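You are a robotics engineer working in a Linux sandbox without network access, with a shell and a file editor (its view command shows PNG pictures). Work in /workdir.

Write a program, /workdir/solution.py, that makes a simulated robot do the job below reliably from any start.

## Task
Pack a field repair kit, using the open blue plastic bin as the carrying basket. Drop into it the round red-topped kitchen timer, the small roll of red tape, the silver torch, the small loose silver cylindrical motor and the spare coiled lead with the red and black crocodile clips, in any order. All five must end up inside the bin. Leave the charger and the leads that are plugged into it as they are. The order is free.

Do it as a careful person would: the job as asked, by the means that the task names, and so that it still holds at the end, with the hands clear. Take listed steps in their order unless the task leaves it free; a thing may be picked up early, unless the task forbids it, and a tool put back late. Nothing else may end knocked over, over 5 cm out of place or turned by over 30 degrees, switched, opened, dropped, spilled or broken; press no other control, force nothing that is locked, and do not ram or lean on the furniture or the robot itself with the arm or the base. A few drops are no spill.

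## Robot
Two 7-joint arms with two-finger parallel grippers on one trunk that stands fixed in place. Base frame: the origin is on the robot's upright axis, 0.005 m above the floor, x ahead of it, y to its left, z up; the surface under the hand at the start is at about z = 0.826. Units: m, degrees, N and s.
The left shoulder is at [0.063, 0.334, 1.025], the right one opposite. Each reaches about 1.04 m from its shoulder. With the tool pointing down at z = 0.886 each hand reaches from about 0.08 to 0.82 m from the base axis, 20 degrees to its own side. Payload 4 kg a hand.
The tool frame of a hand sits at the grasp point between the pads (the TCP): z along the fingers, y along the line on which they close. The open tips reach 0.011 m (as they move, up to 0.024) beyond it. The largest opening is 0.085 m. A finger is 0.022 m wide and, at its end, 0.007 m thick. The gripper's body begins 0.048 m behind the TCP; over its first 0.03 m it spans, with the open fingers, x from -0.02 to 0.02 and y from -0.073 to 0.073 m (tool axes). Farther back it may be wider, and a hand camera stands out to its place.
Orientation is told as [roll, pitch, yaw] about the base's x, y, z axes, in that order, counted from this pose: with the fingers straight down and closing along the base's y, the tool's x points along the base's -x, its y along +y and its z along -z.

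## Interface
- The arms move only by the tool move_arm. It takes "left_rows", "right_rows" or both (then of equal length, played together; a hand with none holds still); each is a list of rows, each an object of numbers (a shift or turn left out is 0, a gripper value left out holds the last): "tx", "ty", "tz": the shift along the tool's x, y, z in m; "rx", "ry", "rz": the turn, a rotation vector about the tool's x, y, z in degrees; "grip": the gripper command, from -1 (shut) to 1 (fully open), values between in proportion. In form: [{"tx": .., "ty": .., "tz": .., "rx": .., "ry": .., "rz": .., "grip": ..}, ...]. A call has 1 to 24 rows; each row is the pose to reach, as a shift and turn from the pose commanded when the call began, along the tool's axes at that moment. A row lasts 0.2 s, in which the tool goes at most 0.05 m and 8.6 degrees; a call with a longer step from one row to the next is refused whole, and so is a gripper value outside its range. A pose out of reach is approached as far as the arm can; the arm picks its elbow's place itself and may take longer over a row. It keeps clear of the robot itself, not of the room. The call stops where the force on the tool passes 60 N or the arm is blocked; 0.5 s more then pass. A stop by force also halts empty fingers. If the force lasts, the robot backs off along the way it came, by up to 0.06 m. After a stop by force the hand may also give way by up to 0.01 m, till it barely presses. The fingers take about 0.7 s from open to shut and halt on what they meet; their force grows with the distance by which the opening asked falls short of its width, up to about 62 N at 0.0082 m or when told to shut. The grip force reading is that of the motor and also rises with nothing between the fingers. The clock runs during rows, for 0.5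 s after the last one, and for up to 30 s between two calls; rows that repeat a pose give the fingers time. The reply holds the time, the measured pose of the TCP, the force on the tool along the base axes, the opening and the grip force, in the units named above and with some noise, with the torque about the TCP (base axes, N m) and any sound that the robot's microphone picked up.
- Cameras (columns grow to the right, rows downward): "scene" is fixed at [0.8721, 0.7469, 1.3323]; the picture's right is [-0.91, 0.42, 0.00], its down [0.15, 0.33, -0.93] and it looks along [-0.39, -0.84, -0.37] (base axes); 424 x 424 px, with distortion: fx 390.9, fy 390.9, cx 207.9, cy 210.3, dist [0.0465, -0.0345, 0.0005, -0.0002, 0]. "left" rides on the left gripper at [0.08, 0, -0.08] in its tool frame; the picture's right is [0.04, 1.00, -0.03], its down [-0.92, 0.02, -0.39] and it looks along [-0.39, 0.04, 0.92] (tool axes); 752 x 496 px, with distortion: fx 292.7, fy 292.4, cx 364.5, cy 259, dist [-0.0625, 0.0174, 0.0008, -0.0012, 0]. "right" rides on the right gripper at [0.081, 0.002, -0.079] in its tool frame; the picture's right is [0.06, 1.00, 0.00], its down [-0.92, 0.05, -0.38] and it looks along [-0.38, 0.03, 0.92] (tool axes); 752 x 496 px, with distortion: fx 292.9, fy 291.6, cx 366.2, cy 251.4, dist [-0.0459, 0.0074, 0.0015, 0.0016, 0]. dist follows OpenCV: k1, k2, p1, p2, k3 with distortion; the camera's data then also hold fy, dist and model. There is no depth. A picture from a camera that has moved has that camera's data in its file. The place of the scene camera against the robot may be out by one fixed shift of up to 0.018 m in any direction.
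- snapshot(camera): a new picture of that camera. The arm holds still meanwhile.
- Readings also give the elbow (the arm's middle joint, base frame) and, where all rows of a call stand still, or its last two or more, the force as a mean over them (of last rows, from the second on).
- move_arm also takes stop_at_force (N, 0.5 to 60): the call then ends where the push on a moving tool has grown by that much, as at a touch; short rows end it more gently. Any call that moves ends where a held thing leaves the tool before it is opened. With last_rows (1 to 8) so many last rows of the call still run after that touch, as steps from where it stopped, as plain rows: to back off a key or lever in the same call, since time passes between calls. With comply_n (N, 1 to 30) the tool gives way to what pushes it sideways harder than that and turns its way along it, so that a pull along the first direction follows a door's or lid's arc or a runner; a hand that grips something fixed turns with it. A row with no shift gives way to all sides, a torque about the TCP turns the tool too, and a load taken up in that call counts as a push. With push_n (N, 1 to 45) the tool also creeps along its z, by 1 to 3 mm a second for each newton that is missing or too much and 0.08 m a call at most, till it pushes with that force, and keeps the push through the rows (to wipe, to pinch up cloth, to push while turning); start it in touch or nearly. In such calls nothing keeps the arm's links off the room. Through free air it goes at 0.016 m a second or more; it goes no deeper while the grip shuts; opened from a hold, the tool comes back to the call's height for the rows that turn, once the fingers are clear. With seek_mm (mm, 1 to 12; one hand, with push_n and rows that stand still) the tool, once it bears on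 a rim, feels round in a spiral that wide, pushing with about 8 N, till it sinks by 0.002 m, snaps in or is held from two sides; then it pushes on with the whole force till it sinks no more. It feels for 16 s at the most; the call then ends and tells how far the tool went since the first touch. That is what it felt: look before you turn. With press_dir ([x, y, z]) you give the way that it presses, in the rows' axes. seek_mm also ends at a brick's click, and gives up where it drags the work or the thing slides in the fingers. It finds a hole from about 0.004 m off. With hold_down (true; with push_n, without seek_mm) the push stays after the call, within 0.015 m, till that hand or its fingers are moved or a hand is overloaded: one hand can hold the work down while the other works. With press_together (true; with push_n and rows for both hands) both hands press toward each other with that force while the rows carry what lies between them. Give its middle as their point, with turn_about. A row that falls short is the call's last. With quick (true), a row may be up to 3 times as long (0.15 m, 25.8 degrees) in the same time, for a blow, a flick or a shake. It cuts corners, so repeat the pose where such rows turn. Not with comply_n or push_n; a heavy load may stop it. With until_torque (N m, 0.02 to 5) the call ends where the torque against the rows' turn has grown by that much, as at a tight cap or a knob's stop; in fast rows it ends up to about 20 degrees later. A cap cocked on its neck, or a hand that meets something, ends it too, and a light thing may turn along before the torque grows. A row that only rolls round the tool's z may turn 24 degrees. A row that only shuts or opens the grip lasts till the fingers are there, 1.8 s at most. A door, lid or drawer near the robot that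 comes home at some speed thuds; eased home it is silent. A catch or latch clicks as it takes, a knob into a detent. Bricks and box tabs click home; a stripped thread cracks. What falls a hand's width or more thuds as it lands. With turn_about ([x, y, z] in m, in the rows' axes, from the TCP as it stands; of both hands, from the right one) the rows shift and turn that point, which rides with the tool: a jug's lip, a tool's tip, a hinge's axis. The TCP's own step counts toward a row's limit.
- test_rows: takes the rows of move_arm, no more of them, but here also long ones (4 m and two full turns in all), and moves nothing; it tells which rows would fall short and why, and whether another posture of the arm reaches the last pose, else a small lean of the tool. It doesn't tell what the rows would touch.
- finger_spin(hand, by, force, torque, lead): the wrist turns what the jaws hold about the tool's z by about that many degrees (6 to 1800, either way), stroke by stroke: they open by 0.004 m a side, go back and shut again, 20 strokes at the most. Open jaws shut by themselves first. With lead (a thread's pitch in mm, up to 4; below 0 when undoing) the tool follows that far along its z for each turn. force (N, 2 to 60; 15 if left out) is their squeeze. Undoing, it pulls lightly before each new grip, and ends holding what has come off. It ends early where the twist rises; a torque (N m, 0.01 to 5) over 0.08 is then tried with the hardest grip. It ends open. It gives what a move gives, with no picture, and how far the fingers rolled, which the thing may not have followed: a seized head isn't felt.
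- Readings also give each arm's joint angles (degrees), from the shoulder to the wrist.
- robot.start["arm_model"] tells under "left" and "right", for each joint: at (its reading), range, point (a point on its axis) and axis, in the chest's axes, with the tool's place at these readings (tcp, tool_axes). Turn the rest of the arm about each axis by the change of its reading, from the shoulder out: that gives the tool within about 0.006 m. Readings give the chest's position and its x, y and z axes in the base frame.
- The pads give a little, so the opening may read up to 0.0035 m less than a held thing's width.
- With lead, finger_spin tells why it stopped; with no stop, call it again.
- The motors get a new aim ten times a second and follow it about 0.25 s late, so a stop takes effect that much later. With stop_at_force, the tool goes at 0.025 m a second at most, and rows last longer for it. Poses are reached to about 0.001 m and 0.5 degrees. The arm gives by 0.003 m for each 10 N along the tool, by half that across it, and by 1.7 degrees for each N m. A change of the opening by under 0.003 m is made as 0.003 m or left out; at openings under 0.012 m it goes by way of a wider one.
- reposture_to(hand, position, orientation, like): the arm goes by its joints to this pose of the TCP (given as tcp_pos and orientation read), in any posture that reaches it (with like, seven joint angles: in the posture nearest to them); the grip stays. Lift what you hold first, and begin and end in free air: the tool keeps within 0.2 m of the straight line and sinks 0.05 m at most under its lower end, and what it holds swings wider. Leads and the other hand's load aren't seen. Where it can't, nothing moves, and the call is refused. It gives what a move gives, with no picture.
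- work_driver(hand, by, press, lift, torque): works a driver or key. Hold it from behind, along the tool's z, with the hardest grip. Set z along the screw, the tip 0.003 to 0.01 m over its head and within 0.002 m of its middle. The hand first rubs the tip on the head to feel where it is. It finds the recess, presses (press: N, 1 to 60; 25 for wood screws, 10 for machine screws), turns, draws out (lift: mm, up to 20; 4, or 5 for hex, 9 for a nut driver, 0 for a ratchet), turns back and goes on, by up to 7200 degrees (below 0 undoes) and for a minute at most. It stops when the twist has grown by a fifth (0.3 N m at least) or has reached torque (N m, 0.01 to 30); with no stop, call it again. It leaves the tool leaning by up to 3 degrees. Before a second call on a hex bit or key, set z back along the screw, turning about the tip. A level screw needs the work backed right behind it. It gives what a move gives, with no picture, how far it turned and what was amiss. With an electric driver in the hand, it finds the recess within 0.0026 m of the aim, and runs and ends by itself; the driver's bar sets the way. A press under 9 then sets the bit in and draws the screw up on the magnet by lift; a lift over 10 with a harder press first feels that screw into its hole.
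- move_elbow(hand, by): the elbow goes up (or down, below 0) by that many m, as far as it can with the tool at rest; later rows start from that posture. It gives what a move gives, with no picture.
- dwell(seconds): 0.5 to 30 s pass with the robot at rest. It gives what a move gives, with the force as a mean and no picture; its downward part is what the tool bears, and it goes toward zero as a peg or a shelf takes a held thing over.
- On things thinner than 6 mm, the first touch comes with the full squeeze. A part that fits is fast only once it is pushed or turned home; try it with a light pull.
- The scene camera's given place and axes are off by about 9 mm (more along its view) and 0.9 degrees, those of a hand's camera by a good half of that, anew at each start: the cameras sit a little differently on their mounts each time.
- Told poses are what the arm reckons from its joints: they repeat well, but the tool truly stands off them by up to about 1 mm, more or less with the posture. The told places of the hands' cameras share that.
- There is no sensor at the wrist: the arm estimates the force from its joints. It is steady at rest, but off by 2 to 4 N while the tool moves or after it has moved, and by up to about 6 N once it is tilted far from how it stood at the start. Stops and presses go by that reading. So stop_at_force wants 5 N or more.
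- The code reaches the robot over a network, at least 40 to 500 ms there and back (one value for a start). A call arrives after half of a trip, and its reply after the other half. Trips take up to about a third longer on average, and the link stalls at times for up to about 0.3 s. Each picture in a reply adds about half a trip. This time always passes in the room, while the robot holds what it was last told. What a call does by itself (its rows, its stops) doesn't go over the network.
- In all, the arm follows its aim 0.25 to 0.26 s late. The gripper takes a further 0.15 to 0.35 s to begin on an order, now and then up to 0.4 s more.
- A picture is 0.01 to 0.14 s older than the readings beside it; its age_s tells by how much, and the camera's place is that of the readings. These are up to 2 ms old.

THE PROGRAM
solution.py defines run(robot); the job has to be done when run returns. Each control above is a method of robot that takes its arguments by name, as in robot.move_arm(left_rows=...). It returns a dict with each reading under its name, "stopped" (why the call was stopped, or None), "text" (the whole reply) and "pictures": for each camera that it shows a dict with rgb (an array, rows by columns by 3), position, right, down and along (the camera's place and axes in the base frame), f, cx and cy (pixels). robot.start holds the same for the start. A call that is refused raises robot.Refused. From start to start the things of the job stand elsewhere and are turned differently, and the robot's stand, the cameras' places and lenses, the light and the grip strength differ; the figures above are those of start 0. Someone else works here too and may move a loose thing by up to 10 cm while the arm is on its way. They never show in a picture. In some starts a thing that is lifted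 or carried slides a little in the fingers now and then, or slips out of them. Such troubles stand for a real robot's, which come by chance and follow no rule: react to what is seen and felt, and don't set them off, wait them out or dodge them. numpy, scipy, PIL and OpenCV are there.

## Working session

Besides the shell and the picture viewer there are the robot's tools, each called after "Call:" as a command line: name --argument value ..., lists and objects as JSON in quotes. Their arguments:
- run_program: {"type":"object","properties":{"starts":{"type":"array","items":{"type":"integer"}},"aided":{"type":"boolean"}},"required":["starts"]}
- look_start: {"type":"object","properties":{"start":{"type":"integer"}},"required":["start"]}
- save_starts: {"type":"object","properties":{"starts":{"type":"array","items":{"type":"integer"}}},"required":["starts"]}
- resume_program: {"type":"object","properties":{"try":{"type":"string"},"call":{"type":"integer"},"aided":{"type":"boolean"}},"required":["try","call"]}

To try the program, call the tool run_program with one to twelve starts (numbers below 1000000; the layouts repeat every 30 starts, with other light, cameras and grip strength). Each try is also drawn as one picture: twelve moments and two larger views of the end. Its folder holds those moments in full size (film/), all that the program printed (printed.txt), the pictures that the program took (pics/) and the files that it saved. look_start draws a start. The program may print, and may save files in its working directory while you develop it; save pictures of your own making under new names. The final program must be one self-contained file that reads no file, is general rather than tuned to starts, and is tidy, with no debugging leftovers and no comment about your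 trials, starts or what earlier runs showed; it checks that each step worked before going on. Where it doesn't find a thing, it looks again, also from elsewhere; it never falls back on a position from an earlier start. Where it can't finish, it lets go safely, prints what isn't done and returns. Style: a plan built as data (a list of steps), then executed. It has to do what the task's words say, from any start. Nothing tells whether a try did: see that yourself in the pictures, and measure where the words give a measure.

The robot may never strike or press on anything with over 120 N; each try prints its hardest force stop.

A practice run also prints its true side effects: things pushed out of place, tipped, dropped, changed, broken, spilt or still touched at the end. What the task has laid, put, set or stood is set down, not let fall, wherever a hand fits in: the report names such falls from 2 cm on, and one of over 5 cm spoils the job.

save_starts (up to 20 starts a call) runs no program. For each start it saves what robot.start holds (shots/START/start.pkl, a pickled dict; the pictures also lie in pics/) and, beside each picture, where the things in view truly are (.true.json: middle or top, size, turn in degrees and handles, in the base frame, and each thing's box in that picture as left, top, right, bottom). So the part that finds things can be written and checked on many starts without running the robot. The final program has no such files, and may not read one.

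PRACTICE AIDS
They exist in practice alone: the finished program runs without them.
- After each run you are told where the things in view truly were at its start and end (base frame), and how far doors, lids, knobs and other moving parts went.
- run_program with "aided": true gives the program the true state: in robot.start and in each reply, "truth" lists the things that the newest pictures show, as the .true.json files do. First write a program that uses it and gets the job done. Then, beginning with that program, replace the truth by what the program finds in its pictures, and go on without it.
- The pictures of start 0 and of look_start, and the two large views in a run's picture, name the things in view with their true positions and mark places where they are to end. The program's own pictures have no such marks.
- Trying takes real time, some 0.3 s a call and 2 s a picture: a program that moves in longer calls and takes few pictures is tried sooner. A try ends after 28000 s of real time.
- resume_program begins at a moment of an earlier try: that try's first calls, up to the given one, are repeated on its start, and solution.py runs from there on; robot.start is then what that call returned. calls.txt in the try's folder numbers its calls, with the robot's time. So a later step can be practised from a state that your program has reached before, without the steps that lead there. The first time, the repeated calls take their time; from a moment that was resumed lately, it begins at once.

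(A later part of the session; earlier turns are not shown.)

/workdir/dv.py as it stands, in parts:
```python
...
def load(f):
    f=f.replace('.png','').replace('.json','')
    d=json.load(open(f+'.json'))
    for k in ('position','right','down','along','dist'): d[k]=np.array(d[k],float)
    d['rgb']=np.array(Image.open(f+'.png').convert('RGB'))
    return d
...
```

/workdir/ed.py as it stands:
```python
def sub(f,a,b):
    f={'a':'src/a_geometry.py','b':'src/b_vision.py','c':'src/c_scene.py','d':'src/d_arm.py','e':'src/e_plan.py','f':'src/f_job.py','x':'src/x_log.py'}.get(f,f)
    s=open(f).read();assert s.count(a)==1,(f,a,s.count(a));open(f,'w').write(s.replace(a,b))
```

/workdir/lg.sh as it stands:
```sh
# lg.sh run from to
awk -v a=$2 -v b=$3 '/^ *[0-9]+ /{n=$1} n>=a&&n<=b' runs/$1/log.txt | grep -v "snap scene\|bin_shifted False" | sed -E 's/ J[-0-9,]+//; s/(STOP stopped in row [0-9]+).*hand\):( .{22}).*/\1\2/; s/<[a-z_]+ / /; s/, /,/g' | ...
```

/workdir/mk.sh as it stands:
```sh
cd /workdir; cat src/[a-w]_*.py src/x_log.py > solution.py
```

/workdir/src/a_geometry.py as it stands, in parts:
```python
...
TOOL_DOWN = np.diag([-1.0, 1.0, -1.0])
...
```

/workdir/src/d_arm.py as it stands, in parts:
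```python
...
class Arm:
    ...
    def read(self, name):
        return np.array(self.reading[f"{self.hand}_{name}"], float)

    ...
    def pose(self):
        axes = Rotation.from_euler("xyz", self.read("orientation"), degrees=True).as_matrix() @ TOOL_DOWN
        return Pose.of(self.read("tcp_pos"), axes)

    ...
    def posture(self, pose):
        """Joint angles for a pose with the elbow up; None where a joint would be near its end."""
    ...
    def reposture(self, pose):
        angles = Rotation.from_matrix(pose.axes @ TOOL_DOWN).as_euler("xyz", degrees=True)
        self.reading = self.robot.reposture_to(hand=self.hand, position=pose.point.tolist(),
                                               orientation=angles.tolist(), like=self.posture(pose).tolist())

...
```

Call:
run_program --starts '[98,32,93,68,77,41,127,66]' --aided true

```text
start 98: the program ran to its end; ended at 508 s after 234 calls; force stops 0; side effects: none; picture: runs/025_start98/film.png
truly, at the start (base frame, m): crocodile clip lead middle [0.75, 0.009, 0.761], turned -88.0 degrees; parts bin middle [0.382, -0.086, 0.808], turned 164.0 degrees; torch middle [0.316, 0.167, 0.773], turned 175.0 degrees; kitchen timer middle [0.529, 0.229, 0.771], turned 85.0 degrees; insulating tape middle [0.539, -0.322, 0.763], turned -58.0 degrees; spare flywheel motor middle [0.536, -0.113, 0.762], turned 84.0 degrees; timer dial middle [0.529, 0.229, 0.8], turned to 0.0 degrees (shut 0.0, open 355.0); dart magazine middle [0.643, -0.19, 0.765], turned -94.0 degrees
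truly, at the end (base frame, m): crocodile clip lead middle [0.395, -0.113, 0.787], turned -161.0 degrees; parts bin middle [0.382, -0.086, 0.808], turned 164.0 degrees; torch middle [0.383, -0.094, 0.776], turned -137.0 degrees; kitchen timer middle [0.375, -0.037, 0.772], turned 66.0 degrees; insulating tape middle [0.389, -0.156, 0.764], turned -52.0 degrees; spare flywheel motor middle [0.335, -0.089, 0.763], turned 140.0 degrees; rev button middle [0.588, -0.485, 0.781], slid to -0.0 (shut 0.0, open 0.001); marker pen middle [0.531, 0.42, 0.763], turned -76.0 degrees
truly, parts that move: timer dial turns from 0 (shut) to 355 (open) degrees: 0 at the start, 0 to 0 on the way, 0 at the end; rev button slides from 0 (shut) to 1 (open) mm: -0 at the start, -0 to -0 on the way, -0 at the end; charge current dial turns from 0 (shut) to 250 (open) degrees: 50 at the start, 50 to 50 on the way, 50 at the end; cell button slides from 0 (shut) to 1 (open) mm: -0 at the start, -0 to -0 on the way, -0 at the end; red crocodile clip turns from 0 (shut) to 16 (open) degrees: -0 at the start, -0 to -0 on the way, -0 at the end; charger start button slides from 0 (shut) to 1 (open) mm: -0 at the start, -0 to -0 on the way, -0 at the end; left flywheel turns from 0 (shut) to 360 (open) degrees: 0 at the start, 0 to 0 on the way, 0 at the end; right flywheel turns from 0 (shut) to 360 (open) degrees: 0 at the start, 0 to 0 on the way, 0 at the end
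pack torch - it is no longer seen at its place
pack torch - the fingers no longer hold it
pack torch - it left the hand and is not in the bin
All five things are in the bin.

start 32: the program ran to its end; ended at 446 s after 219 calls; force stops 0; side effects: none; picture: runs/025_start32/film.png
truly, at the start (base frame, m): crocodile clip lead middle [0.832, -0.17, 0.832], turned -94.0 degrees; parts bin middle [0.377, -0.195, 0.884], turned 5.0 degrees; torch middle [0.441, 0.196, 0.845], turned -87.0 degrees; kitchen timer middle [0.625, 0.151, 0.842], turned 119.0 degrees; insulating tape middle [0.677, -0.509, 0.834], turned 150.0 degrees; spare flywheel motor middle [0.701, -0.294, 0.832], turned 77.0 degrees; timer dial middle [0.625, 0.151, 0.874], turned to 0.0 degrees (shut 0.0, open 355.0); dart magazine middle [0.695, -0.372, 0.836], turned -100.0 degrees
truly, at the end (base frame, m): crocodile clip lead middle [0.384, -0.128, 0.833], turned -174.0 degrees; parts bin middle [0.377, -0.195, 0.884], turned 5.0 degrees; torch middle [0.371, -0.174, 0.848], turned -56.0 degrees; kitchen timer middle [0.358, -0.259, 0.843], turned -39.0 degrees; insulating tape middle [0.339, -0.175, 0.854], turned 159.0 degrees; spare flywheel motor middle [0.419, -0.177, 0.833], turned -148.0 degrees; rev button middle [0.602, -0.685, 0.853], slid to -0.0 (shut 0.0, open 0.002); timer dial middle [0.358, -0.259, 0.875], turned to 0.8 degrees (shut 0.0, open 355.0); left flywheel middle [0.657, -0.631, 0.871], turned to 0.0 degrees (shut 0.0, open 360.0); right flywheel middle [0.654, -0.672, 0.871], turned to 0.0 degrees (shut 0.0, open 360.0)
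truly, parts that move: timer dial turns from 0 (shut) to 355 (open) degrees: 0 at the start, 0 to 0.8 on the way, 0.8 at the end; rev button slides from 0 (shut) to 2 (open) mm: -0 at the start, -0 to -0 on the way, -0 at the end; left flywheel turns from 0 (shut) to 360 (open) degrees: 0 at the start, 0 to 0 on the way, 0 at the end; right flywheel turns from 0 (shut) to 360 (open) degrees: 0 at the start, 0 to 0 on the way, 0 at the end; cell button slides from 0 (shut) to 2 (open) mm: -0 at the start, -0 to -0 on the way, -0 at the end; charger start button slides from 0 (shut) to 2 (open) mm: -0 at the start, -0 to -0 on the way, -0 at the end; charge current dial turns from 0 (shut) to 250 (open) degrees: 50 at the start, 50 to 50 on the way, 50 at the end; upper feed lip turns from 0 (shut) to 10 (open) degrees: -0 at the start, -0 to -0 on the way, -0 at the end
pack torch - it is no longer seen at its place
All five things are in the bin.

start 93: the program ran to its end; ended at 576 s after 217 calls; force stops 0; side effects: none; picture: runs/025_start93/film.png
truly, at the start (base frame, m): crocodile clip lead middle [0.931, -0.065, 0.883], turned -96.0 degrees; parts bin middle [0.473, -0.139, 0.941], turned -85.0 degrees; torch middle [0.631, 0.415, 0.895], turned 93.0 degrees; kitchen timer middle [0.727, 0.045, 0.894], turned -23.0 degrees; insulating tape middle [0.673, -0.404, 0.886], turned -174.0 degrees; spare flywheel motor middle [0.758, -0.105, 0.883], turned -75.0 degrees
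truly, at the end (base frame, m): parts bin middle [0.473, -0.139, 0.941], turned -85.0 degrees; insulating tape middle [0.505, -0.098, 0.887], turned -90.0 degrees; rev button middle [0.676, -0.6, 0.905], slid to -0.0 (shut 0.0, open 0.002)
truly, parts that move: rev button slides from 0 (shut) to 2 (open) mm: -0 at the start, -0 to -0 on the way, -0 at the end; timer dial turns from 0 (shut) to 355 (open) degrees: 0 at the start, 0 to 0.2 on the way, 0.2 at the end; cell button slides from 0 (shut) to 2 (open) mm: -0 at the start, -0 to -0 on the way, -0 at the end; charger start button slides from 0 (shut) to 2 (open) mm: -0 at the start, -0 to -0 on the way, -0 at the end; charge current dial turns from 0 (shut) to 250 (open) degrees: 50 at the start, 50 to 50 on the way, 50 at the end; battery type switch slides from 0 (shut) to 6 (open) mm: 0 at the start, 0 to 0 on the way, 0 at the end; magazine follower slides from 0 (shut) to 71 (open) mm: -0 at the start, -0 to -0 on the way, -0 at the end; upper feed lip turns from 0 (shut) to 10 (open) degrees: -0 at the start, -0 to -0 on the way, -0 at the end
All five things are in the bin.

start 68: the program ran to its end; ended at 741 s after 282 calls; force stops 0; side effects: none; picture: runs/025_start68/film.png
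truly, at the start (base frame, m): crocodile clip lead middle [0.75, 0.009, 0.761], turned -88.0 degrees; parts bin middle [0.382, -0.086, 0.808], turned 164.0 degrees; torch middle [0.316, 0.167, 0.773], turned 175.0 degrees; kitchen timer middle [0.529, 0.229, 0.771], turned 85.0 degrees; insulating tape middle [0.539, -0.321, 0.763], turned -58.0 degrees; spare flywheel motor middle [0.536, -0.113, 0.762], turned 84.0 degrees; timer dial middle [0.529, 0.229, 0.8], turned to 0.0 degrees (shut 0.0, open 355.0); charge current dial middle [0.658, 0.094, 0.785], turned to 50.0 degrees (shut 0.0, open 250.0); yellow pack main plug middle [0.611, 0.248, 0.759], turned 73.0 degrees; balance charger middle [0.676, 0.093, 0.768], turned -91.0 degrees; yellow pack black wire middle [0.661, 0.224, 0.76]
truly, at the end (base frame, m): crocodile clip lead middle [0.4, -0.1, 0.784], turned -162.0 degrees; parts bin middle [0.38, -0.086, 0.808], turned 164.0 degrees; torch middle [0.372, -0.089, 0.776], turned -135.0 degrees; kitchen timer middle [0.372, -0.028, 0.772], turned 83.0 degrees; insulating tape middle [0.391, -0.138, 0.764], turned -79.0 degrees; spare flywheel motor middle [0.536, -0.107, 0.762], turned 85.0 degrees; rev button middle [0.588, -0.485, 0.781], slid to -0.0 (shut 0.0, open 0.001)
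truly, parts that move: timer dial turns from 0 (shut) to 355 (open) degrees: 0 at the start, 0 to 0.1 on the way, 0.1 at the end; charge current dial turns from 0 (shut) to 250 (open) degrees: 50 at the start, 50 to 50 on the way, 50 at the end; rev button slides from 0 (shut) to 1 (open) mm: -0 at the start, -0 to -0 on the way, -0 at the end; cell button slides from 0 (shut) to 1 (open) mm: -0 at the start, -0 to -0 on the way, -0 at the end; red crocodile clip turns from 0 (shut) to 16 (open) degrees: -0 at the start, -0 to -0 on the way, -0 at the end; left flywheel turns from 0 (shut) to 360 (open) degrees: 0 at the start, 0 to 0 on the way, 0 at the end; right flywheel turns from 0 (shut) to 360 (open) degrees: 0 at the start, 0 to 0 on the way, 0 at the end; upper feed lip turns from 0 (shut) to 10 (open) degrees: -0 at the start, -0 to -0 on the way, -0 at the end
pack motor - the arm fell short
pack motor - the arm fell short
pack motor - the arm fell short
pack motor - the arm fell short
pack motor - the arm fell short
pack motor - the arm fell short
pack motor - the arm fell short
pack motor - the arm fell short
pack motor - the arm fell short
pack motor - the arm fell short
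Not done, not in the bin: motor.

start 77: the program ran to its end; ended at 445 s after 210 calls; force stops 0; side effects: none; picture: runs/025_start77/film.png
truly, at the start (base frame, m): crocodile clip lead middle [0.763, 0.001, 0.784], turned -91.0 degrees; parts bin middle [0.38, -0.081, 0.836], turned -171.0 degrees; torch middle [0.448, 0.465, 0.796], turned -135.0 degrees; kitchen timer middle [0.575, 0.14, 0.794], turned 24.0 degrees; insulating tape middle [0.54, -0.3, 0.787], turned 155.0 degrees; spare flywheel motor middle [0.557, -0.093, 0.784], turned -8.0 degrees; timer dial middle [0.575, 0.14, 0.823], turned to 0.0 degrees (shut 0.0, open 355.0)
truly, at the end (base frame, m): crocodile clip lead middle [0.37, 0.001, 0.791], turned -137.0 degrees; parts bin middle [0.38, -0.081, 0.836], turned -171.0 degrees; torch middle [0.399, -0.09, 0.799], turned -103.0 degrees; kitchen timer middle [0.35, -0.059, 0.795], turned -126.0 degrees; insulating tape middle [0.438, -0.117, 0.808], turned 115.0 degrees; spare flywheel motor middle [0.348, -0.128, 0.785], turned 1.0 degrees; rev button middle [0.575, -0.493, 0.804], slid to -0.0 (shut 0.0, open 0.001); right flywheel middle [0.624, -0.479, 0.821], turned to 0.0 degrees (shut 0.0, open 360.0)
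truly, parts that move: timer dial turns from 0 (shut) to 355 (open) degrees: 0 at the start, 0 to 0.2 on the way, 0.2 at the end; rev button slides from 0 (shut) to 1 (open) mm: -0 at the start, -0 to -0 on the way, -0 at the end; right flywheel turns from 0 (shut) to 360 (open) degrees: 0 at the start, 0 to 0 on the way, 0 at the end; charge current dial turns from 0 (shut) to 250 (open) degrees: 50 at the start, 50 to 50 on the way, 50 at the end; cell button slides from 0 (shut) to 1 (open) mm: -0 at the start, -0 to -0 on the way, -0 at the end; left flywheel turns from 0 (shut) to 360 (open) degrees: 0 at the start, 0 to 0 on the way, 0 at the end; upper feed lip turns from 0 (shut) to 10 (open) degrees: -0 at the start, -0 to -0 on the way, -0 at the end; magazine follower slides from 0 (shut) to 64 (open) mm: -0 at the start, -0 to -0 on the way, -0 at the end
All five things are in the bin.

start 41: the program ran to its end; ended at 452 s after 213 calls; force stops 0; side effects: none; picture: runs/025_start41/film.png
truly, at the start (base frame, m): crocodile clip lead middle [0.796, -0.053, 0.864], turned -93.0 degrees; parts bin middle [0.383, 0.091, 0.919], turned -103.0 degrees; torch middle [0.302, 0.346, 0.879], turned 58.0 degrees; kitchen timer middle [0.585, -0.067, 0.875], turned 43.0 degrees; insulating tape middle [0.549, -0.374, 0.866], turned 58.0 degrees; spare flywheel motor middle [0.63, -0.179, 0.865], turned 140.0 degrees; timer dial middle [0.585, -0.067, 0.907], turned to 0.0 degrees (shut 0.0, open 355.0)
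truly, at the end (base frame, m): parts bin middle [0.383, 0.091, 0.919], turned -103.0 degrees; rev button middle [0.568, -0.587, 0.886], slid to -0.0 (shut 0.0, open 0.002); right flywheel middle [0.622, -0.573, 0.904], turned to 0.0 degrees (shut 0.0, open 360.0); left flywheel middle [0.624, -0.531, 0.904], turned to 0.0 degrees (shut 0.0, open 360.0); marker pen middle [0.592, 0.425, 0.866], turned -81.0 degrees
truly, parts that move: timer dial turns from 0 (shut) to 355 (open) degrees: 0 at the start, 0 to 0.4 on the way, 0.4 at the end; rev button slides from 0 (shut) to 2 (open) mm: -0 at the start, -0 to -0 on the way, -0 at the end; right flywheel turns from 0 (shut) to 360 (open) degrees: 0 at the start, 0 to 0 on the way, 0 at the end; left flywheel turns from 0 (shut) to 360 (open) degrees: 0 at the start, 0 to 0 on the way, 0 at the end; charge current dial turns from 0 (shut) to 250 (open) degrees: 50 at the start, 50 to 50 on the way, 50 at the end; cell button slides from 0 (shut) to 2 (open) mm: -0 at the start, -0 to -0 on the way, -0 at the end; charger start button slides from 0 (shut) to 2 (open) mm: -0 at the start, -0 to -0 on the way, -0 at the end; magazine follower slides from 0 (shut) to 70 (open) mm: -0 at the start, -0 to -0 on the way, -0 at the end
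All five things are in the bin.

start 127: the program ran to its end; ended at 639 s after 282 calls; force stops 0; side effects: none; picture: runs/025_start127/film.png
truly, at the start (base frame, m): crocodile clip lead middle [0.842, -0.148, 0.844], turned -95.0 degrees; parts bin middle [0.417, -0.109, 0.9], turned -166.0 degrees; torch middle [0.524, 0.283, 0.856], turned 93.0 degrees; kitchen timer middle [0.653, 0.021, 0.855], turned 113.0 degrees; insulating tape middle [0.576, -0.34, 0.847], turned -45.0 degrees; spare flywheel motor middle [0.754, -0.225, 0.844], turned -65.0 degrees; timer dial middle [0.653, 0.021, 0.886], turned to 0.0 degrees (shut 0.0, open 355.0)
truly, at the end (base frame, m): parts bin middle [0.417, -0.109, 0.9], turned -166.0 degrees; torch middle [0.433, -0.125, 0.86], turned 140.0 degrees; kitchen timer middle [0.431, -0.051, 0.856], turned -26.0 degrees; rev button middle [0.608, -0.664, 0.866], slid to -0.0 (shut 0.0, open 0.002); left flywheel middle [0.664, -0.61, 0.884], turned to 0.0 degrees (shut 0.0, open 360.0); right flywheel middle [0.661, -0.651, 0.884], turned to 0.0 degrees (shut 0.0, open 360.0)
truly, parts that move: timer dial turns from 0 (shut) to 355 (open) degrees: 0 at the start, 0 to 0.2 on the way, 0.2 at the end; rev button slides from 0 (shut) to 2 (open) mm: -0 at the start, -0 to -0 on the way, -0 at the end; left flywheel turns from 0 (shut) to 360 (open) degrees: 0 at the start, 0 to 0 on the way, 0 at the end; right flywheel turns from 0 (shut) to 360 (open) degrees: 0 at the start, 0 to 0 on the way, 0 at the end; cell button slides from 0 (shut) to 2 (open) mm: -0 at the start, -0 to -0 on the way, -0 at the end; charger start button slides from 0 (shut) to 2 (open) mm: -0 at the start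, -0 to -0 on the way, -0 at the end; charge current dial turns from 0 (shut) to 250 (open) degrees: 50 at the start, 50 to 50 on the way, 50 at the end; magazine follower slides from 0 (shut) to 68 (open) mm: -0 at the start, -0 to -0 on the way, -0 at the end
pack torch - the fingers no longer hold it
pack torch - it left the hand and is not in the bin
pack timer - the fingers no longer hold it
pack timer - it left the hand and is not in the bin
pack timer - stopped in row 10 (right hand): the held thing left the tool; the commanded pose is now the measured one
pack timer - it left the hand and is not in the bin
pack motor - it is no longer seen at its place
All five things are in the bin.

start 66: the program ran to its end; ended at 435 s after 208 calls; force stops 0; side effects: none; picture: runs/025_start66/film.png
truly, at the start (base frame, m): crocodile clip lead middle [0.824, -0.002, 0.87], turned -87.0 degrees; parts bin middle [0.396, -0.051, 0.925], turned 99.0 degrees; torch middle [0.482, 0.261, 0.884], turned -81.0 degrees; kitchen timer middle [0.594, 0.231, 0.881], turned 7.0 degrees; insulating tape middle [0.642, -0.36, 0.873], turned 38.0 degrees; spare flywheel motor middle [0.58, -0.042, 0.871], turned -8.0 degrees; timer dial middle [0.594, 0.231, 0.913], turned to 0.0 degrees (shut 0.0, open 355.0)
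truly, at the end (base frame, m): crocodile clip lead middle [0.377, -0.026, 0.896], turned -27.0 degrees; parts bin middle [0.396, -0.051, 0.925], turned 99.0 degrees; torch middle [0.385, -0.05, 0.889], turned -23.0 degrees; kitchen timer middle [0.438, -0.011, 0.882], turned 95.0 degrees; insulating tape middle [0.327, -0.069, 0.898], turned 139.0 degrees; spare flywheel motor middle [0.392, -0.1, 0.872], turned 93.0 degrees; marker pen middle [0.57, 0.457, 0.872], turned -75.0 degrees; rev button middle [0.651, -0.561, 0.892], slid to -0.0 (shut 0.0, open 0.002); right flywheel middle [0.703, -0.542, 0.91], turned to 0.0 degrees (shut 0.0, open 360.0); left flywheel middle [0.702, -0.499, 0.91], turned to 0.0 degrees (shut 0.0, open 360.0)
truly, parts that move: timer dial turns from 0 (shut) to 355 (open) degrees: 0 at the start, 0 to 0.1 on the way, 0.1 at the end; rev button slides from 0 (shut) to 2 (open) mm: -0 at the start, -0 to -0 on the way, -0 at the end; right flywheel turns from 0 (shut) to 360 (open) degrees: 0 at the start, 0 to 0 on the way, 0 at the end; left flywheel turns from 0 (shut) to 360 (open) degrees: 0 at the start, 0 to 0 on the way, 0 at the end; charger start button slides from 0 (shut) to 2 (open) mm: -0 at the start, -0 to -0 on the way, -0 at the end; cell button slides from 0 (shut) to 2 (open) mm: -0 at the start, -0 to -0 on the way, -0 at the end; charge current dial turns from 0 (shut) to 250 (open) degrees: 50 at the start, 50 to 50 on the way, 50 at the end; magazine follower slides from 0 (shut) to 70 (open) mm: -0 at the start, -0 to -0 on the way, -0 at the end
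All five things are in the bin.
```

```bash
cd /workdir && python ev.py 025; grep -n "motor" runs/025_start68/log.txt | head -3 | cut -c1-100; awk '/^ *[0-9]+ /{n=$1} n>=138&&n<=170' runs/025_start68/log.txt | grep -v "snap scene\|bin_shifted F" | cut -c1-170
```

```text
025_start32 to z26 t0 ti z21 t0 ta z32 t42 le z11 t0 mo z11 t0 | dz -0.5,0.0 | J [ 57  68  70 138  39  96 106] stops 0 shift 0 sweeps 2
     torch False 0.81 0.17 seen 1.00 bench 0.86
025_start41 to z30 t0 ti z23 t0 ta z14 t0 le z38 t29 mo z23 t41 | dz -0.1,-0.1 | J [ 66  66  55 125  40 106 149] stops 0 shift 0 sweeps 2
025_start66 to z30 t0 ti z23 t0 ta z39 t90 le z37 t60 mo z13 t0 | dz 1.3,0.7 | J [ 57  72  68 106  36 103 119] stops 1 shift 0 sweeps 2
025_start68 to z24 t36 ti z20 t0 ta z12 t0 le z32 t46 mo OUT z10 t0 | dz -0.2,0.1 | J [175  80 122 137  78 102 122] stops 2 shift 0 sweeps 2
025_start77 to z25 t36 ti z21 t0 ta z34 t90 le z17 t40 mo z11 t0 | dz 0.7,1.0 | J [ 59  71  57 124  39 101 116] stops 0 shift 0 sweeps 2
025_start93 to z27 t0 ti z23 t0 ta z15 t0 le z28 t149 mo z12 t0 | dz 0.3,0.5 | J [144  76 121 121  43 111 123] stops 0 shift 0 sweeps 2
025_start98 to z24 t0 ti z20 t0 ta z12 t0 le z35 t57 mo z11 t0 | dz -0.3,0.2 | J [ 79  73  58 137  42  98 142] stops 1 shift 0 sweeps 2
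     torch False 0.72 0.20 seen 1.00 bench 0.79
025_start127 to z26 t36 ti z22 t0 ta z14 t0 le z18 t60 mo z11 t0 | dz 0.2,-0.1 | J [ 57  72  70 114  52 104 108] stops 3 shift 0 sweeps 2
     motor False 0.88 0.35 seen 1.00 bench 0.05
59:    # sightings motor ([0.536, -0.109] a86 s0.91 f0.73) ([0.521, 0.465] a102 s0.98 f0.59) ([0.377
227:142 snap scene motor:bin_in_place<pick<pack
231:143 move right motor:park<travel<look_at J67,-33,62,91,36,90,-21 t349 p[0.358, -0.56, 1.159] o0.
138 move right lead:free_hand<let_go<deliver J89,33,59,107,-9,50,-54 t339 p[0.405, -0.1, 0.917] o0.0852 g0 F[-1.7, 0.5, -0.1] 
140 move right lead:travel<look_at<measure_bin J101,-7,58,117,9,53,-9 t343 p[0.334, -0.12, 1.02] o0.0852 g0 F[-1.0, -0.4, 0.8] 
141 snap right lead:look_at<measure_bin<confirm
    # find_bin ([0.381, -0.085, 0.755] a73.4 0.225 0.133 0.109)
    # find_contents 2863
    # plan_grasp left ([0.537, -0.106, 0.782] h-94 t10 l0) w0.020 o0.042 c0.2 
    # plan_grasp right ([0.536, -0.111, 0.782] h86 t10 l0) w0.020 o0.042 c0.2 
143 move right motor:park<travel<look_at J67,-33,62,91,36,90,-21 t349 p[0.358, -0.56, 1.159] o0.0852 g0 F[-1.3, 1.5, 0.9] 
144 move right motor:travel<look_at<examine J157,-35,112,110,48,49,-42 t353 p[0.484, -0.133, 0.92] o0.0852 g0 F[-0.4, 0.0, 0.3] 
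145 snap right motor:look_at<examine<search
    # sightings motor ([0.536, -0.11] a85 s0.87 f0.85) ([0.645, 0.067] a162 s0.94 f0.30)
    # plan_grasp left ([0.537, -0.107, 0.782] h-95 t10 l0) w0.019 o0.041 c0.2 
    # plan_grasp right ([0.536, -0.112, 0.782] h85 t10 l0) w0.019 o0.041 c0.2 
    # plan_grasp right ([0.536, -0.112, 0.782] h85 t10 l0) w0.019 o0.041 c0.2 
146 move right motor:approach<pick<pack J157,-35,112,110,48,49,-42 t357 p[0.484, -0.134, 0.92] o0.0412 g0 F[-0.6, -0.1, 0.1] 
147 move right motor:park<travel<approach J66,-33,62,91,35,89,-19 t361 p[0.358, -0.56, 1.157] o0.0412 g0 F[-1.7, -0.9, 0.8] 
148 move right motor:travel<approach<pick J158,-59,97,89,55,74,20 t367 p[0.537, -0.112, 0.911] o0.0412 g0 F[-0.1, -0.1, 1.6] 
149 move right motor:travel<approach<pick J159,-67,105,95,64,64,16 t372 p[0.535, -0.112, 0.806] o0.0412 g0 F[-0.7, 0.8, 0.6] 
150 snap right motor:check_place<approach<pick
    # still_there True 0.85 0.78 seen 1.00 bench 0.02
151 move right motor:approach<pick<pack J160,-69,107,96,67,62,15 t375 p[0.537, -0.112, 0.782] o0.0412 g0 F[-1.8, 0.5, 0.8] 
152 snap right motor:check_place<approach<pick
    # still_there True 0.85 0.74 seen 1.00 bench 0.04
153 move right motor:pick<pack J160,-69,107,96,67,62,15 t377 p[0.537, -0.112, 0.782] o0.0188 g22 F[-1.5, 0.3, 0.8] 
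154 move right motor:pick<pack J159,-67,105,95,64,64,16 t380 p[0.537, -0.112, 0.809] o0.0188 g22 F[-1.1, 0.5, -0.2] 
        ~ spare flywheel motor [0.536, -0.113, 0.789] yaw85.0 tilt0
    # plan_release ([0.432, -0.025, 0.824] h-17 t20 l0)
156 move right motor:travel<deliver<pack J175,-57,90,107,76,83,-104 t388 p[0.449, -0.04, 0.917] o0.0188 g22 F[-1.1, -0.8, 0.3] 
        ~ spare flywheel motor [0.451, -0.04, 0.897] yaw-1.0 tilt9
157 move right motor:settle J175,-57,90,107,76,83,-103 t390 p[0.449, -0.04, 0.917] o0.0188 g22 F[-1.0, -0.7, 0.2] 
    # plan_release ([0.432, -0.025, 0.824] h-17 t20 l0)
159 move right motor:park<travel<deliver J89,-53,49,106,53,100,-53 t399 p[0.371, -0.501, 1.089] o0.0188 g22 F[-1.7, 0.6, 1.3] 
        ~ spare flywheel motor [0.372, -0.501, 1.069] yaw-18.0 tilt5
160 move right motor:park<travel<deliver J79,-45,53,91,48,101,-34 t401 p[0.36, -0.56, 1.156] o0.0188 g22 F[-1.2, -0.3, 0.1] 
        ~ spare flywheel motor [0.361, -0.56, 1.136] yaw-20.0 tilt5
161 move right motor:travel<deliver<pack J166,-37,103,118,63,65,-112 t407 p[0.419, -0.132, 0.916] o0.0188 g22 F[-1.0, -1.4, 0.8] 
        ~ spare flywheel motor [0.421, -0.133, 0.897] yaw-17.0 tilt9
162 move right motor:travel<deliver<pack J175,-51,93,111,72,83,-120 t409 p[0.426, -0.075, 0.918] o0.0188 g21 F[-1.8, -0.4, 0.1] 
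        ~ spare flywheel motor [0.428, -0.075, 0.898] yaw-17.0 tilt9
163 move right motor:settle J175,-51,93,111,72,83,-120 t410 p[0.426, -0.075, 0.918] o0.0188 g22 F[-1.7, -0.4, 0.0] 
    # plan_release ([0.432, -0.025, 0.824] h-17 t20 l0)
165 move right motor:park<travel<deliver J85,-48,49,101,50,100,-49 t420 p[0.366, -0.504, 1.123] o0.0188 g22 F[-2.0, -0.4, 0.0] 
        ~ spare flywheel motor [0.367, -0.505, 1.103] yaw-20.0 tilt6
166 move right motor:park<travel<deliver J79,-45,53,91,48,102,-34 t421 p[0.359, -0.56, 1.156] o0.0188 g22 F[-2.3, -0.3, -0.1] 
        ~ spare flywheel motor [0.36, -0.561, 1.135] yaw-20.0 tilt5
167 move right motor:travel<deliver<pack J166,-37,102,118,63,65,-112 t427 p[0.417, -0.131, 0.918] o0.0188 g22 F[-2.4, -0.7, 0.0] 
        ~ spare flywheel motor [0.419, -0.132, 0.897] yaw-17.0 tilt9
168 move right motor:travel<deliver<pack J175,-52,93,111,72,84,-120 t429 p[0.426, -0.077, 0.917] o0.0188 g21 F[-1.4, -1.6, 1.0] 
        ~ spare flywheel motor [0.428, -0.077, 0.897] yaw-16.0 tilt10
169 move right motor:settle J175,-52,93,111,72,84,-120 t430 p[0.426, -0.077, 0.917] o0.0188 g22 F[-1.2, -1.5, 1.0] 
    # plan_release ([0.432, -0.025, 0.824] h-17 t20 l0)
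```

```bash
cd /workdir && for s in 68 93; do echo == $s; grep -E "(move|repo) right" runs/025_start$s/log.txt | sed -E 's/^ *([0-9]+) (\w+) right (\w*:\w+)\S* (J\S+) t\S+ p(\[[^]]*\]).*/\1 \3 \4 \5/; s/, /,/g' | awk '$3!=p{print} {p=$3}' | grep -v "approach\|:pick\|free_hand\|:deliver" | head -36 | paste - - ; done; python - <<'EOF'
import pickle;print(pickle.load(open('/workdir/shots/0/start.pkl','rb'))['arm_model']['right']['range'])
EOF
```

```text
== 68
2 :survey J-26,-2,15,90,-5,78,22 [0.36,-0.56,1.157]	25 :sweep J-12,-20,-12,104,-4,75,0 [0.329,-0.3,1.156]
27 :sweep J-9,4,-23,85,6,71,-14 [0.5,-0.259,1.157]	29 :sweep J-10,21,-22,68,11,71,-11 [0.621,-0.3,1.137]
31 :sweep J9,28,-14,58,18,84,-49 [0.619,-0.22,1.117]	33 :sweep J17,39,-8,41,13,97,-77 [0.62,-0.16,1.096]
35 :sweep J7,24,-21,81,30,36,-32 [0.699,-0.121,1.098]	37 :sweep J2,33,-35,60,19,65,-1 [0.66,-0.08,1.106]
39 :sweep J7,42,-39,41,21,92,26 [0.62,-0.08,1.097]	41 :sweep J5,39,-46,50,24,95,47 [0.56,-0.08,1.097]
43 :sweep J10,3,-43,87,13,74,-34 [0.36,-0.04,1.157]	45 :park J-20,-2,20,90,-4,78,21 [0.359,-0.56,1.157]
46 :travel J6,-5,-26,99,-3,71,4 [0.336,-0.121,1.12]	48 :travel J7,-1,-28,115,-1,52,2 [0.337,-0.121,1.02]
52 torch:park J-21,-2,19,90,-4,78,21 [0.359,-0.56,1.158]	98 tape:travel J1,17,0,118,0,30,0 [0.482,-0.322,0.901]
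99 tape:travel J0,18,0,118,0,28,1 [0.482,-0.323,0.894]	102 tape:travel J0,28,-1,106,0,35,1 [0.538,-0.323,0.866]
103 tape:travel J0,35,0,109,0,25,1 [0.537,-0.322,0.805]	110 tape:travel J56,32,18,94,9,73,-68 [0.388,-0.128,0.921]
118 tape:travel J50,-3,12,116,0,52,0 [0.333,-0.122,1.02]	121 lead:travel J32,51,16,52,-15,63,8 [0.697,-0.016,0.91]
124 lead:travel J24,66,5,37,-16,59,33 [0.762,0.025,0.832]	125 lead:travel J24,67,5,38,-16,57,33 [0.763,0.026,0.807]
132 lead:travel J90,34,60,107,-10,51,-53 [0.405,-0.1,0.916]	140 lead:travel J101,-7,58,117,9,53,-9 [0.334,-0.12,1.02]
143 motor:park J67,-33,62,91,36,90,-21 [0.358,-0.56,1.159]	144 motor:travel J157,-35,112,110,48,49,-42 [0.484,-0.133,0.92]
147 motor:park J66,-33,62,91,35,89,-19 [0.358,-0.56,1.157]	148 motor:travel J158,-59,97,89,55,74,20 [0.537,-0.112,0.911]
149 motor:travel J159,-67,105,95,64,64,16 [0.535,-0.112,0.806]	156 motor:travel J175,-57,90,107,76,83,-104 [0.449,-0.04,0.917]
157 motor:settle J175,-57,90,107,76,83,-103 [0.449,-0.04,0.917]	159 motor:park J89,-53,49,106,53,100,-53 [0.371,-0.501,1.089]
160 motor:park J79,-45,53,91,48,101,-34 [0.36,-0.56,1.156]	161 motor:travel J166,-37,103,118,63,65,-112 [0.419,-0.132,0.916]
== 93
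2 :survey J-28,-1,13,81,-5,86,21 [0.36,-0.56,1.202]	25 :sweep J-15,-20,-13,96,-5,83,2 [0.33,-0.3,1.202]
27 :sweep J-10,5,-25,76,7,79,-14 [0.5,-0.261,1.202]	29 :sweep J-10,21,-24,59,12,80,-10 [0.62,-0.3,1.182]
31 :sweep J9,29,-16,48,19,92,-48 [0.619,-0.22,1.162]	33 :sweep J18,42,-10,28,15,108,-75 [0.62,-0.16,1.142]
35 :sweep J6,24,-23,74,28,44,-28 [0.7,-0.121,1.143]	37 :sweep J4,33,-34,52,17,74,0 [0.659,-0.08,1.151]
39 :sweep J11,43,-36,29,21,102,28 [0.62,-0.08,1.142]	41 :sweep J10,39,-41,38,22,104,50 [0.56,-0.08,1.142]
43 :sweep J13,3,-40,78,13,82,-33 [0.36,-0.04,1.202]	45 :park J-19,-1,22,81,-4,86,21 [0.36,-0.56,1.203]
46 :travel J10,3,-15,69,1,93,0 [0.416,-0.164,1.24]	48 :travel J9,1,-14,90,0,75,0 [0.417,-0.165,1.14]
52 torch:park J-18,-1,23,81,-5,86,21 [0.358,-0.56,1.202]	101 tape:travel J-2,25,7,80,-4,60,3 [0.614,-0.399,1.021]
104 tape:travel J-3,39,6,71,-5,59,5 [0.671,-0.404,0.934]	105 tape:travel J-4,39,6,72,-5,58,5 [0.672,-0.405,0.927]
112 tape:travel J3,14,-20,92,-8,56,58 [0.499,-0.106,1.062]	120 tape:travel J9,1,-14,90,0,74,0 [0.418,-0.165,1.141]
123 lead:travel J14,52,-7,36,7,60,-2 [0.83,-0.097,1.018]	126 lead:travel J5,70,-28,27,3,39,39 [0.941,-0.054,0.95]
127 lead:travel J5,71,-28,28,3,37,39 [0.941,-0.053,0.932]	134 lead:travel J79,11,51,109,26,31,-42 [0.54,-0.141,1.061]
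142 lead:travel J72,0,48,91,0,75,0 [0.419,-0.165,1.141]	145 motor:park J59,-22,68,82,23,90,-6 [0.359,-0.561,1.202]
194 :sweep J47,-29,20,99,19,89,-23 [0.3,-0.35,1.201]	196 :sweep J49,-2,43,83,3,78,-5 [0.471,-0.311,1.202]
198 :sweep J31,19,52,68,-21,80,17 [0.59,-0.35,1.182]	200 :sweep J42,27,57,60,-18,88,-20 [0.59,-0.27,1.162]
202 :sweep J40,37,60,47,-27,103,-50 [0.59,-0.21,1.142]	204 :sweep J49,18,46,85,-21,39,11 [0.67,-0.171,1.142]
206 :sweep J37,24,38,64,-27,73,30 [0.63,-0.13,1.152]	208 :sweep J30,32,31,48,-24,96,51 [0.59,-0.13,1.142]
210 :sweep J33,27,25,55,-16,98,74 [0.53,-0.13,1.141]	212 :sweep J64,-6,12,87,11,82,-31 [0.33,-0.091,1.203]
[[-175.0, 175.0], [-126.0, 126.0], [-175.0, 175.0], [2.0, 145.0], [-175.0, 175.0], [-117.0, 117.0], [-175.0, 175.0]]
```

```bash
cd /workdir && PYTHONPATH=. python - <<'EOF'
from ed import sub
sub('d','''        self.squeezing = False
        self.load''','''        self.squeezing = False
        self.cramped = False        # a move has fallen short in the present posture
        self.load''')
sub('d','''        return np.abs(self.read("joint angles")[[0, 2, 4]]).max() > (100 if self.load is None else 165)
''','''        return self.cramped or np.abs(self.read("joint angles")[[0, 2, 4]]).max() > (100 if self.load is None else 165)
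''')
sub('d','''                return "the arm fell short"
''','''                self.cramped = True
                return "the arm fell short"
''')
sub('d','''    def reposture(self, pose):
        angles = Rotation.from_matrix(pose.axes @ TOOL_DOWN).as_euler("xyz", degrees=True)
        self.reading = self.robot.reposture_to(hand=self.hand, position=pose.point.tolist(),
                                               orientation=angles.tolist(), like=self.posture(pose).tolist())
''','''    def reposture(self, pose):
        angles = Rotation.from_matrix(pose.axes @ TOOL_DOWN).as_euler("xyz", degrees=True)
        self.cramped = False
        self.reading = self.robot.reposture_to(hand=self.hand, position=pose.point.tolist(),
                                               orientation=angles.tolist(), like=self.posture(pose).tolist())
''')
sub('f','''        if arm.wound_up:
            arm.reposture(home)
''','''        if arm.cramped or np.abs(arm.read("joint angles") - arm.posture(home)).max() > 40:
            arm.reposture(home)
''')
EOF
grep -hE ":pick<pack" runs/025*/log.txt | grep move | sed -E 's/^ *[0-9]+ move \w+ (\w+):.* o(\S+) g(\S+) .*/\1 \2 \3/' | awk 'NR%2{printf "%s; ",$0}'; grep -h " repo " runs/0[12]*/log.txt | grep -v survey | cut -c1-140; grep -h "park" runs/025*/log.txt | sed -E 's/.* (J\S+).*/\1/' | tr '\n' ' '
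```

```text
torch 0.0296 64; torch 0.0296 65; timer 0.0640 63; timer 0.0636 63; timer 0.0636 63; tape 0.0624 64; lead 0.0364 64; motor 0.0196 65; torch 0.0308 34; timer 0.0632 34; tape 0.0624 34; lead 0.0360 34; motor 0.0200 34; torch 0.0331 44; timer 0.0655 44; tape 0.0608 45; lead 0.0374 45; motor 0.0242 45; torch 0.0335 88; timer 0.0660 89; tape 0.0704 89; lead 0.0381 86; motor 0.0223 92; torch 0.0276 22; timer 0.0584 22; tape 0.0548 22; lead 0.0332 22; motor 0.0188 22; motor 0.0188 22; torch 0.0292 95; timer 0.0592 92; tape 0.0605 93; lead 0.0340 96; motor 0.0185 95; torch 0.0307 61; timer 0.0669 60; tape 0.0659 60; lead 0.0381 59; motor 0.0205 61; torch 0.0276 55; torch 0.0276 55; timer 0.0588 54; tape 0.0549 54; lead 0.0333 53; motor 0.0189 55; 180 repo right motor:park<travel<look_at J-30,-1,11,91,-5,77,22 t349 p[0.36, -0.56, 1.15] o0.0851 g0 F[0.0, -0.4, 0.0] 
182 repo right motor:park<travel<approach J-22,-1,19,100,-5,66,23 t357 p[0.36, -0.56, 1.096] o0.0424 g0 F[-0.2, 0.1, -1.2] 
 86 repo left timer:park<travel<approach J-63,-1,-20,96,-6,71,24 t194 p[0.36, 0.56, 1.12] o0.0823 g0 F[0.7, 1.7, -0.6] 
107 repo left tape:park<travel<look_at J-55,-1,-12,96,-6,71,24 t239 p[0.36, 0.56, 1.119] o0.0853 g0 F[1.4, 2.3, -0.7] 
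119 repo right lead:park<travel<approach J-51,-1,-9,84,-5,82,22 t257 p[0.36, -0.56, 1.181] o0.0592 g0 F[-0.5, 0.0, -0.3] 
222 repo right motor:park<travel<look_at J-30,0,11,78,-5,88,21 t458 p[0.36, -0.56, 1.213] o0.0848 g0 F[1.1, -2.0, -0.1] 
243 repo right motor:park<travel<approach J-23,-1,18,102,-5,65,23 t564 p[0.36, -0.56, 1.086] o0.0416 g0 F[-1.6, -0.9, 2.0] 
110 repo right torch:park<travel<look_at J-49,0,-7,101,-6,65,24 t291 p[0.36, -0.56, 1.086] o0.0848 g0 F[-0.4, -0.2, 1.1] 
127 repo left timer:park<travel<look_at J-66,0,-23,83,-6,83,22 t271 p[0.36, 0.56, 1.187] o0.0848 g0 F[-1.5, 0.4, -1.5] 
218 repo right lead:park<travel<look_at J-22,-2,18,84,-4,83,21 t465 p[0.36, -0.56, 1.187] o0.0851 g0 F[-1.1, -2.8, 0.3] 
296 repo right :park<sweep<review J-54,0,-11,101,-6,65,24 t731 p[0.36, -0.56, 1.087] o0.0853 g0 F[-1.2, -2.3, 0.7] 
J-28,-2,12,87,-5,80,22 J-39,-1,3,87,-5,80,22 J-38,-1,3,87,-5,80,22 J-15,-2,26,88,-4,80,21 J-32,-1,9,87,-5,80,22 J-6,-2,34,88,-3,80,21 J41,-10,70,88,7,80,9 J-9,-3,30,88,-3,79,20 J35,-9,67,89,5,79,12 J-11,-2,29,88,-4,80,21 J-29,-2,12,91,-4,76,21 J-24,-2,17,92,-4,76,22 J-24,-2,17,92,-5,76,22 J10,-7,42,95,1,76,15 J8,-4,47,92,-2,76,19 J51,-18,70,92,17,78,0 J0,-3,40,92,-2,76,20 J41,-12,68,93,9,76,7 J-30,-1,11,83,-5,83,22 J-30,-1,11,84,-5,83,21 J1,-2,41,84,-3,83,20 J14,-4,52,84,-1,83,18 J0,-3,40,84,-2,84,19 J13,-4,51,84,0,84,18 J0,-3,39,84,-2,83,19 J-23,-1,17,85,-4,83,21 J-23,-2,18,85,-4,82,21 J-23,-1,18,85,-5,82,22 J9,-3,48,86,-2,82,19 J-46,-1,-3,84,-6,82,23 J3,-3,43,85,-2,82,19 J-44,-1,-1,84,-5,82,22 J-26,-1,15,89,-5,77,22 J-20,-2,20,90,-4,78,21 J-21,-2,19,90,-4,78,21 J-42,-1,0,89,-6,78,23 J67,-33,62,91,36,90,-21 J66,-33,62,91,35,89,-19 J89,-53,49,106,53,100,-53 J79,-45,53,91,48,101,-34 J85,-48,49,101,50,100,-49 J79,-45,53,91,48,102,-34 J86,-48,49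,100,50,101,-49 J79,-45,53,91,48,102,-35 J85,-48,49,101,50,100,-49 J79,-45,53,91,48,102,-34 J85,-48,49,101,50,100,-49 J79,-45,53,90,48,102,-34 J86,-48,49,100,50,100,-49 J79,-45,53,91,48,101,-34 J86,-49,49,101,50,101,-50 J79,-45,54,90,48,101,-34 J78,-44,54,91,47,100,-33 J-39,-1,3,89,-5,78,22 J79,-45,54,90,48,101,-34 J79,-45,53,91,48,101,-34 J84,-43,51,93,46,102,-39 J78,-44,54,91,47,101,-33 J81,-43,53,92,47,101,-37 J79,-45,53,91,48,102,-35 J80,-43,53,92,46,100,-37 J79,-45,54,90,48,101,-34 J79,-45,54,90,47,101,-34 J-24,-2,17,87,-4,80,21 J-31,-1,10,87,-5,80,22 J-31,-1,10,87,-5,80,22 J-7,-3,33,88,-3,80,21 J7,-4,45,88,-1,80,19 J-9,-2,30,88,-3,80,20 J0,-3,40,87,-2,80,19 J-12,-1,29,81,-4,86,21 J-19,-1,22,81,-4,86,21 J-18,-1,23,81,-5,86,21 J10,-3,49,82,-2,86,19 J10,-3,49,81,-1,86,18 J59,-22,68,82,23,90,-6 J53,-17,71,81,16,88,0 J52,-17,69,82,16,87,0 J53,-17,70,82,16,87,0 J60,-23,67,82,24,90,-7 J52,-15,72,81,14,87,3 J-31,-1,9,90,-5,77,22 J-32,-1,9,91,-5,77,22 J-32,-2,9,90,-5,77,22 J-10,-3,29,91,-3,77,21 J13,-4,51,92,0,76,17 J-17,-2,24,91,-4,77,21 J4,-3,43,91,-2,77,19 
```

```bash
cd /workdir && ls runs/020_start15; for f in runs/0[0-2]*/log.txt; do awk -v f=$f '/^ *[0-9]+ /{p=$0} /~ parts bin/{split(p,a," "); print f, a[1],a[2],a[3],a[4], $4,$5,$7}' $f; done | sed 's/runs.//; s/.log.txt//' | awk '{k=$1} {c[k]++; if(c[k]<=3) print}' | cut -c1-130
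```

```text
calls.txt
film
film.png
log.txt
pics
printed.txt
solution.py
views.pkl
008_start2 88 move left timer:deliver<pack [0.373, -0.196, yaw4.0
008_start4 91 move right timer:deliver<pack [0.356, -0.177, yaw175.0
016_start36 111 move left timer:travel<deliver<pack [0.395, -0.055, yaw97.0
016_start36 134 move left timer:travel<deliver<pack [0.4, -0.084, yaw87.0
016_start4 270 move right motor:travel<approach<pick [0.358, -0.167, yaw170.0
017_start4 82 move right torch:make_room<pick<pack [0.319, -0.175, yaw175.0
017_start4 273 move left lead:make_room<pick<pack [0.323, -0.176, yaw175.0
017_start5 310 move right motor:make_room<pick<pack [0.341, -0.238, yaw-139.0
017_start6 81 move left torch:make_room<pick<pack [0.389, -0.013, yaw98.0
017_start6 83 move left torch:free_hand<make_room<pick [0.368, 0.062, yaw98.0
018_start4 174 move right lead:make_room<pick<pack [0.32, -0.177, yaw175.0
018_start6 221 move right motor:make_room<pick<pack [0.39, -0.013, yaw99.0
019_start36 81 move left torch:travel<deliver<pack [0.398, -0.057, yaw96.0
020_start15 65 move left torch:travel<deliver<pack [0.42, -0.13, yaw10.0
020_start36 84 move left torch:travel<approach<pick [0.413, -0.105, yaw100.0
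020_start36 124 move left timer:travel<deliver<pack [0.4, -0.11, yaw103.0
020_start8 65 move left torch:travel<deliver<pack [0.346, -0.142, yaw163.0
021_start37 178 move right tape:free_hand<let_go<deliver [0.418, -0.105, yaw-166.0
021_start39 65 move left torch:travel<deliver<pack [0.376, -0.225, yaw154.0
021_start39 66 move left torch:travel<deliver<pack [0.381, -0.232, yaw154.0
```

```bash
cd /workdir && for r in 021_start39 020_start8 020_start15; do echo == $r; sh lg.sh $r 62 66; done; echo; sh lg.sh 020_start36 80 86
```

```text
== 021_start39
 62 move left torch:pick t156 p[0.376,0.245,0.879] o0.0323 g30 F[0.0,1.2,-6.6] 
        ~ torch [0.387,0.241,0.873] yaw160.0 tilt0
    # plan_release ([0.329,-0.18,0.863] h35 t10 l8)
 64 move left torch:travel<deliver t161 p[0.354,0.047,1.0] o0.0323 g31 F[1.0,2.0,-5.1] 
        ~ torch [0.365,0.047,0.994] yaw-175.0 tilt3
    # INJECT slip torch 11 19
 65 move left torch:travel<deliver t163 p[0.342,-0.067,0.998] o0.0576 g0 F[0.8,2.8,-1.3] 
        ~ parts bin [0.376,-0.225,0.885] yaw154.0 tilt0
        ~ torch [0.381,0.03,0.844] yaw-166.0 tilt72
 66 move left torch:travel<deliver t164 p[0.342,-0.068,1.029] o0.0576 g0 F[-0.8,1.7,-2.4] 
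        ~ parts bin [0.381,-0.232,0.885] yaw154.0 tilt0
== 020_start8
 62 move left torch:pick t148 p[0.309,0.167,0.808] o0.0276 g83 F[0.4,-0.1,-0.9] 
        ~ torch [0.315,0.166,0.799] yaw175.0 tilt0
    # plan_release ([0.377,-0.1,0.83] h44 t0 l0)
 64 move left torch:travel<deliver t151 p[0.323,0.114,0.914] o0.0276 g82 F[-1.9,0.0,-1.8] 
        ~ torch [0.329,0.114,0.905] yaw-175.0 tilt1
    # INJECT slip torch 5 13
 65 move left torch:travel<deliver t152 p[0.35,0.006,0.921] o0.0532 g0 F[-0.2,-1.9,0.7] 
        ~ parts bin [0.346,-0.142,0.808] yaw163.0 tilt0
        ~ torch [0.352,0.015,0.767] yaw-162.0 tilt143
 66 move left torch:travel<deliver t154 p[0.35,0.008,0.952] o0.0532 g0 F[0.9,0.1,0.0] 
== 020_start15
 62 move left torch:pick t150 p[0.502,0.372,0.923] o0.0296 g25 F[0.2,1.9,-1.1] 
        ~ torch [0.503,0.37,0.915] yaw95.0 tilt0
    # plan_release ([0.411,-0.059,0.903] h-50 t10 l0)
 64 move left torch:travel<deliver t156 p[0.458,0.168,1.04] o0.0296 g26 F[-0.4,-0.6,-1.8] 
        ~ torch [0.457,0.167,1.033] yaw25.0 tilt0
    # INJECT slip torch 14 25
 65 move left torch:travel<deliver t158 p[0.442,0.085,1.05] o0.0548 g0 F[-2.0,1.2,0.2] 
        ~ parts bin [0.42,-0.13,0.931] yaw10.0 tilt0
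        ~ torch [0.471,0.086,0.882] yaw5.0 tilt174
 66 move left torch:travel<deliver t159 p[0.441,0.085,1.081] o0.0544 g0 F[-1.3,0.0,2.2] 

 80 move left torch:travel<look_at t186 p[0.415,0.109,1.066] o0.0851 g0 F[2.3,0.4,-1.0] 
 81 snap left torch:look_at<examine<search
    # strays torch ([0.451,0.078] a4 s1.00 f0.89)
    # sightings torch ([0.463,0.079] a4 s0.94 f0.67) ([0.561,0.253] a-49 s0.80 f0.32)
    # plan_grasp left ([0.415,0.08,0.895] h4 t10 l-18) w0.029 o0.041 c28.5 
    # plan_grasp right ([0.415,0.08,0.895] h4 t10 l-18) w0.029 o0.041 c28.5 
    # plan_grasp left ([0.434,0.081,0.895] h4 t10 l-18) w0.029 o0.041 c23.5 
 82 move left torch:approach<pick t192 p[0.415,0.109,1.067] o0.0413 g0 F[2.1,0.2,-0.9] 
 83 move left torch:travel<approach t195 p[0.434,0.081,1.046] o0.0413 g0 F[0.6,0.1,-0.4] 
 84 move left torch:travel<approach t200 p[0.434,0.08,0.951] o0.0413 g0 F[2.3,-2.6,0.7] 
        ~ parts bin [0.413,-0.105,0.925] yaw100.0 tilt0
 85 snap left torch:check_place<approach<pick
    # still_there True 0.67 0.68 seen 0.91 bench 0.03
 86 move left torch:approach<pick t203 p[0.434,0.081,0.895] o0.0413 g0 F[0.8,-0.2,2.1] 
```

```bash
cd /workdir && sh mk.sh; python -c "import solution"
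```

```text
(no output)
```

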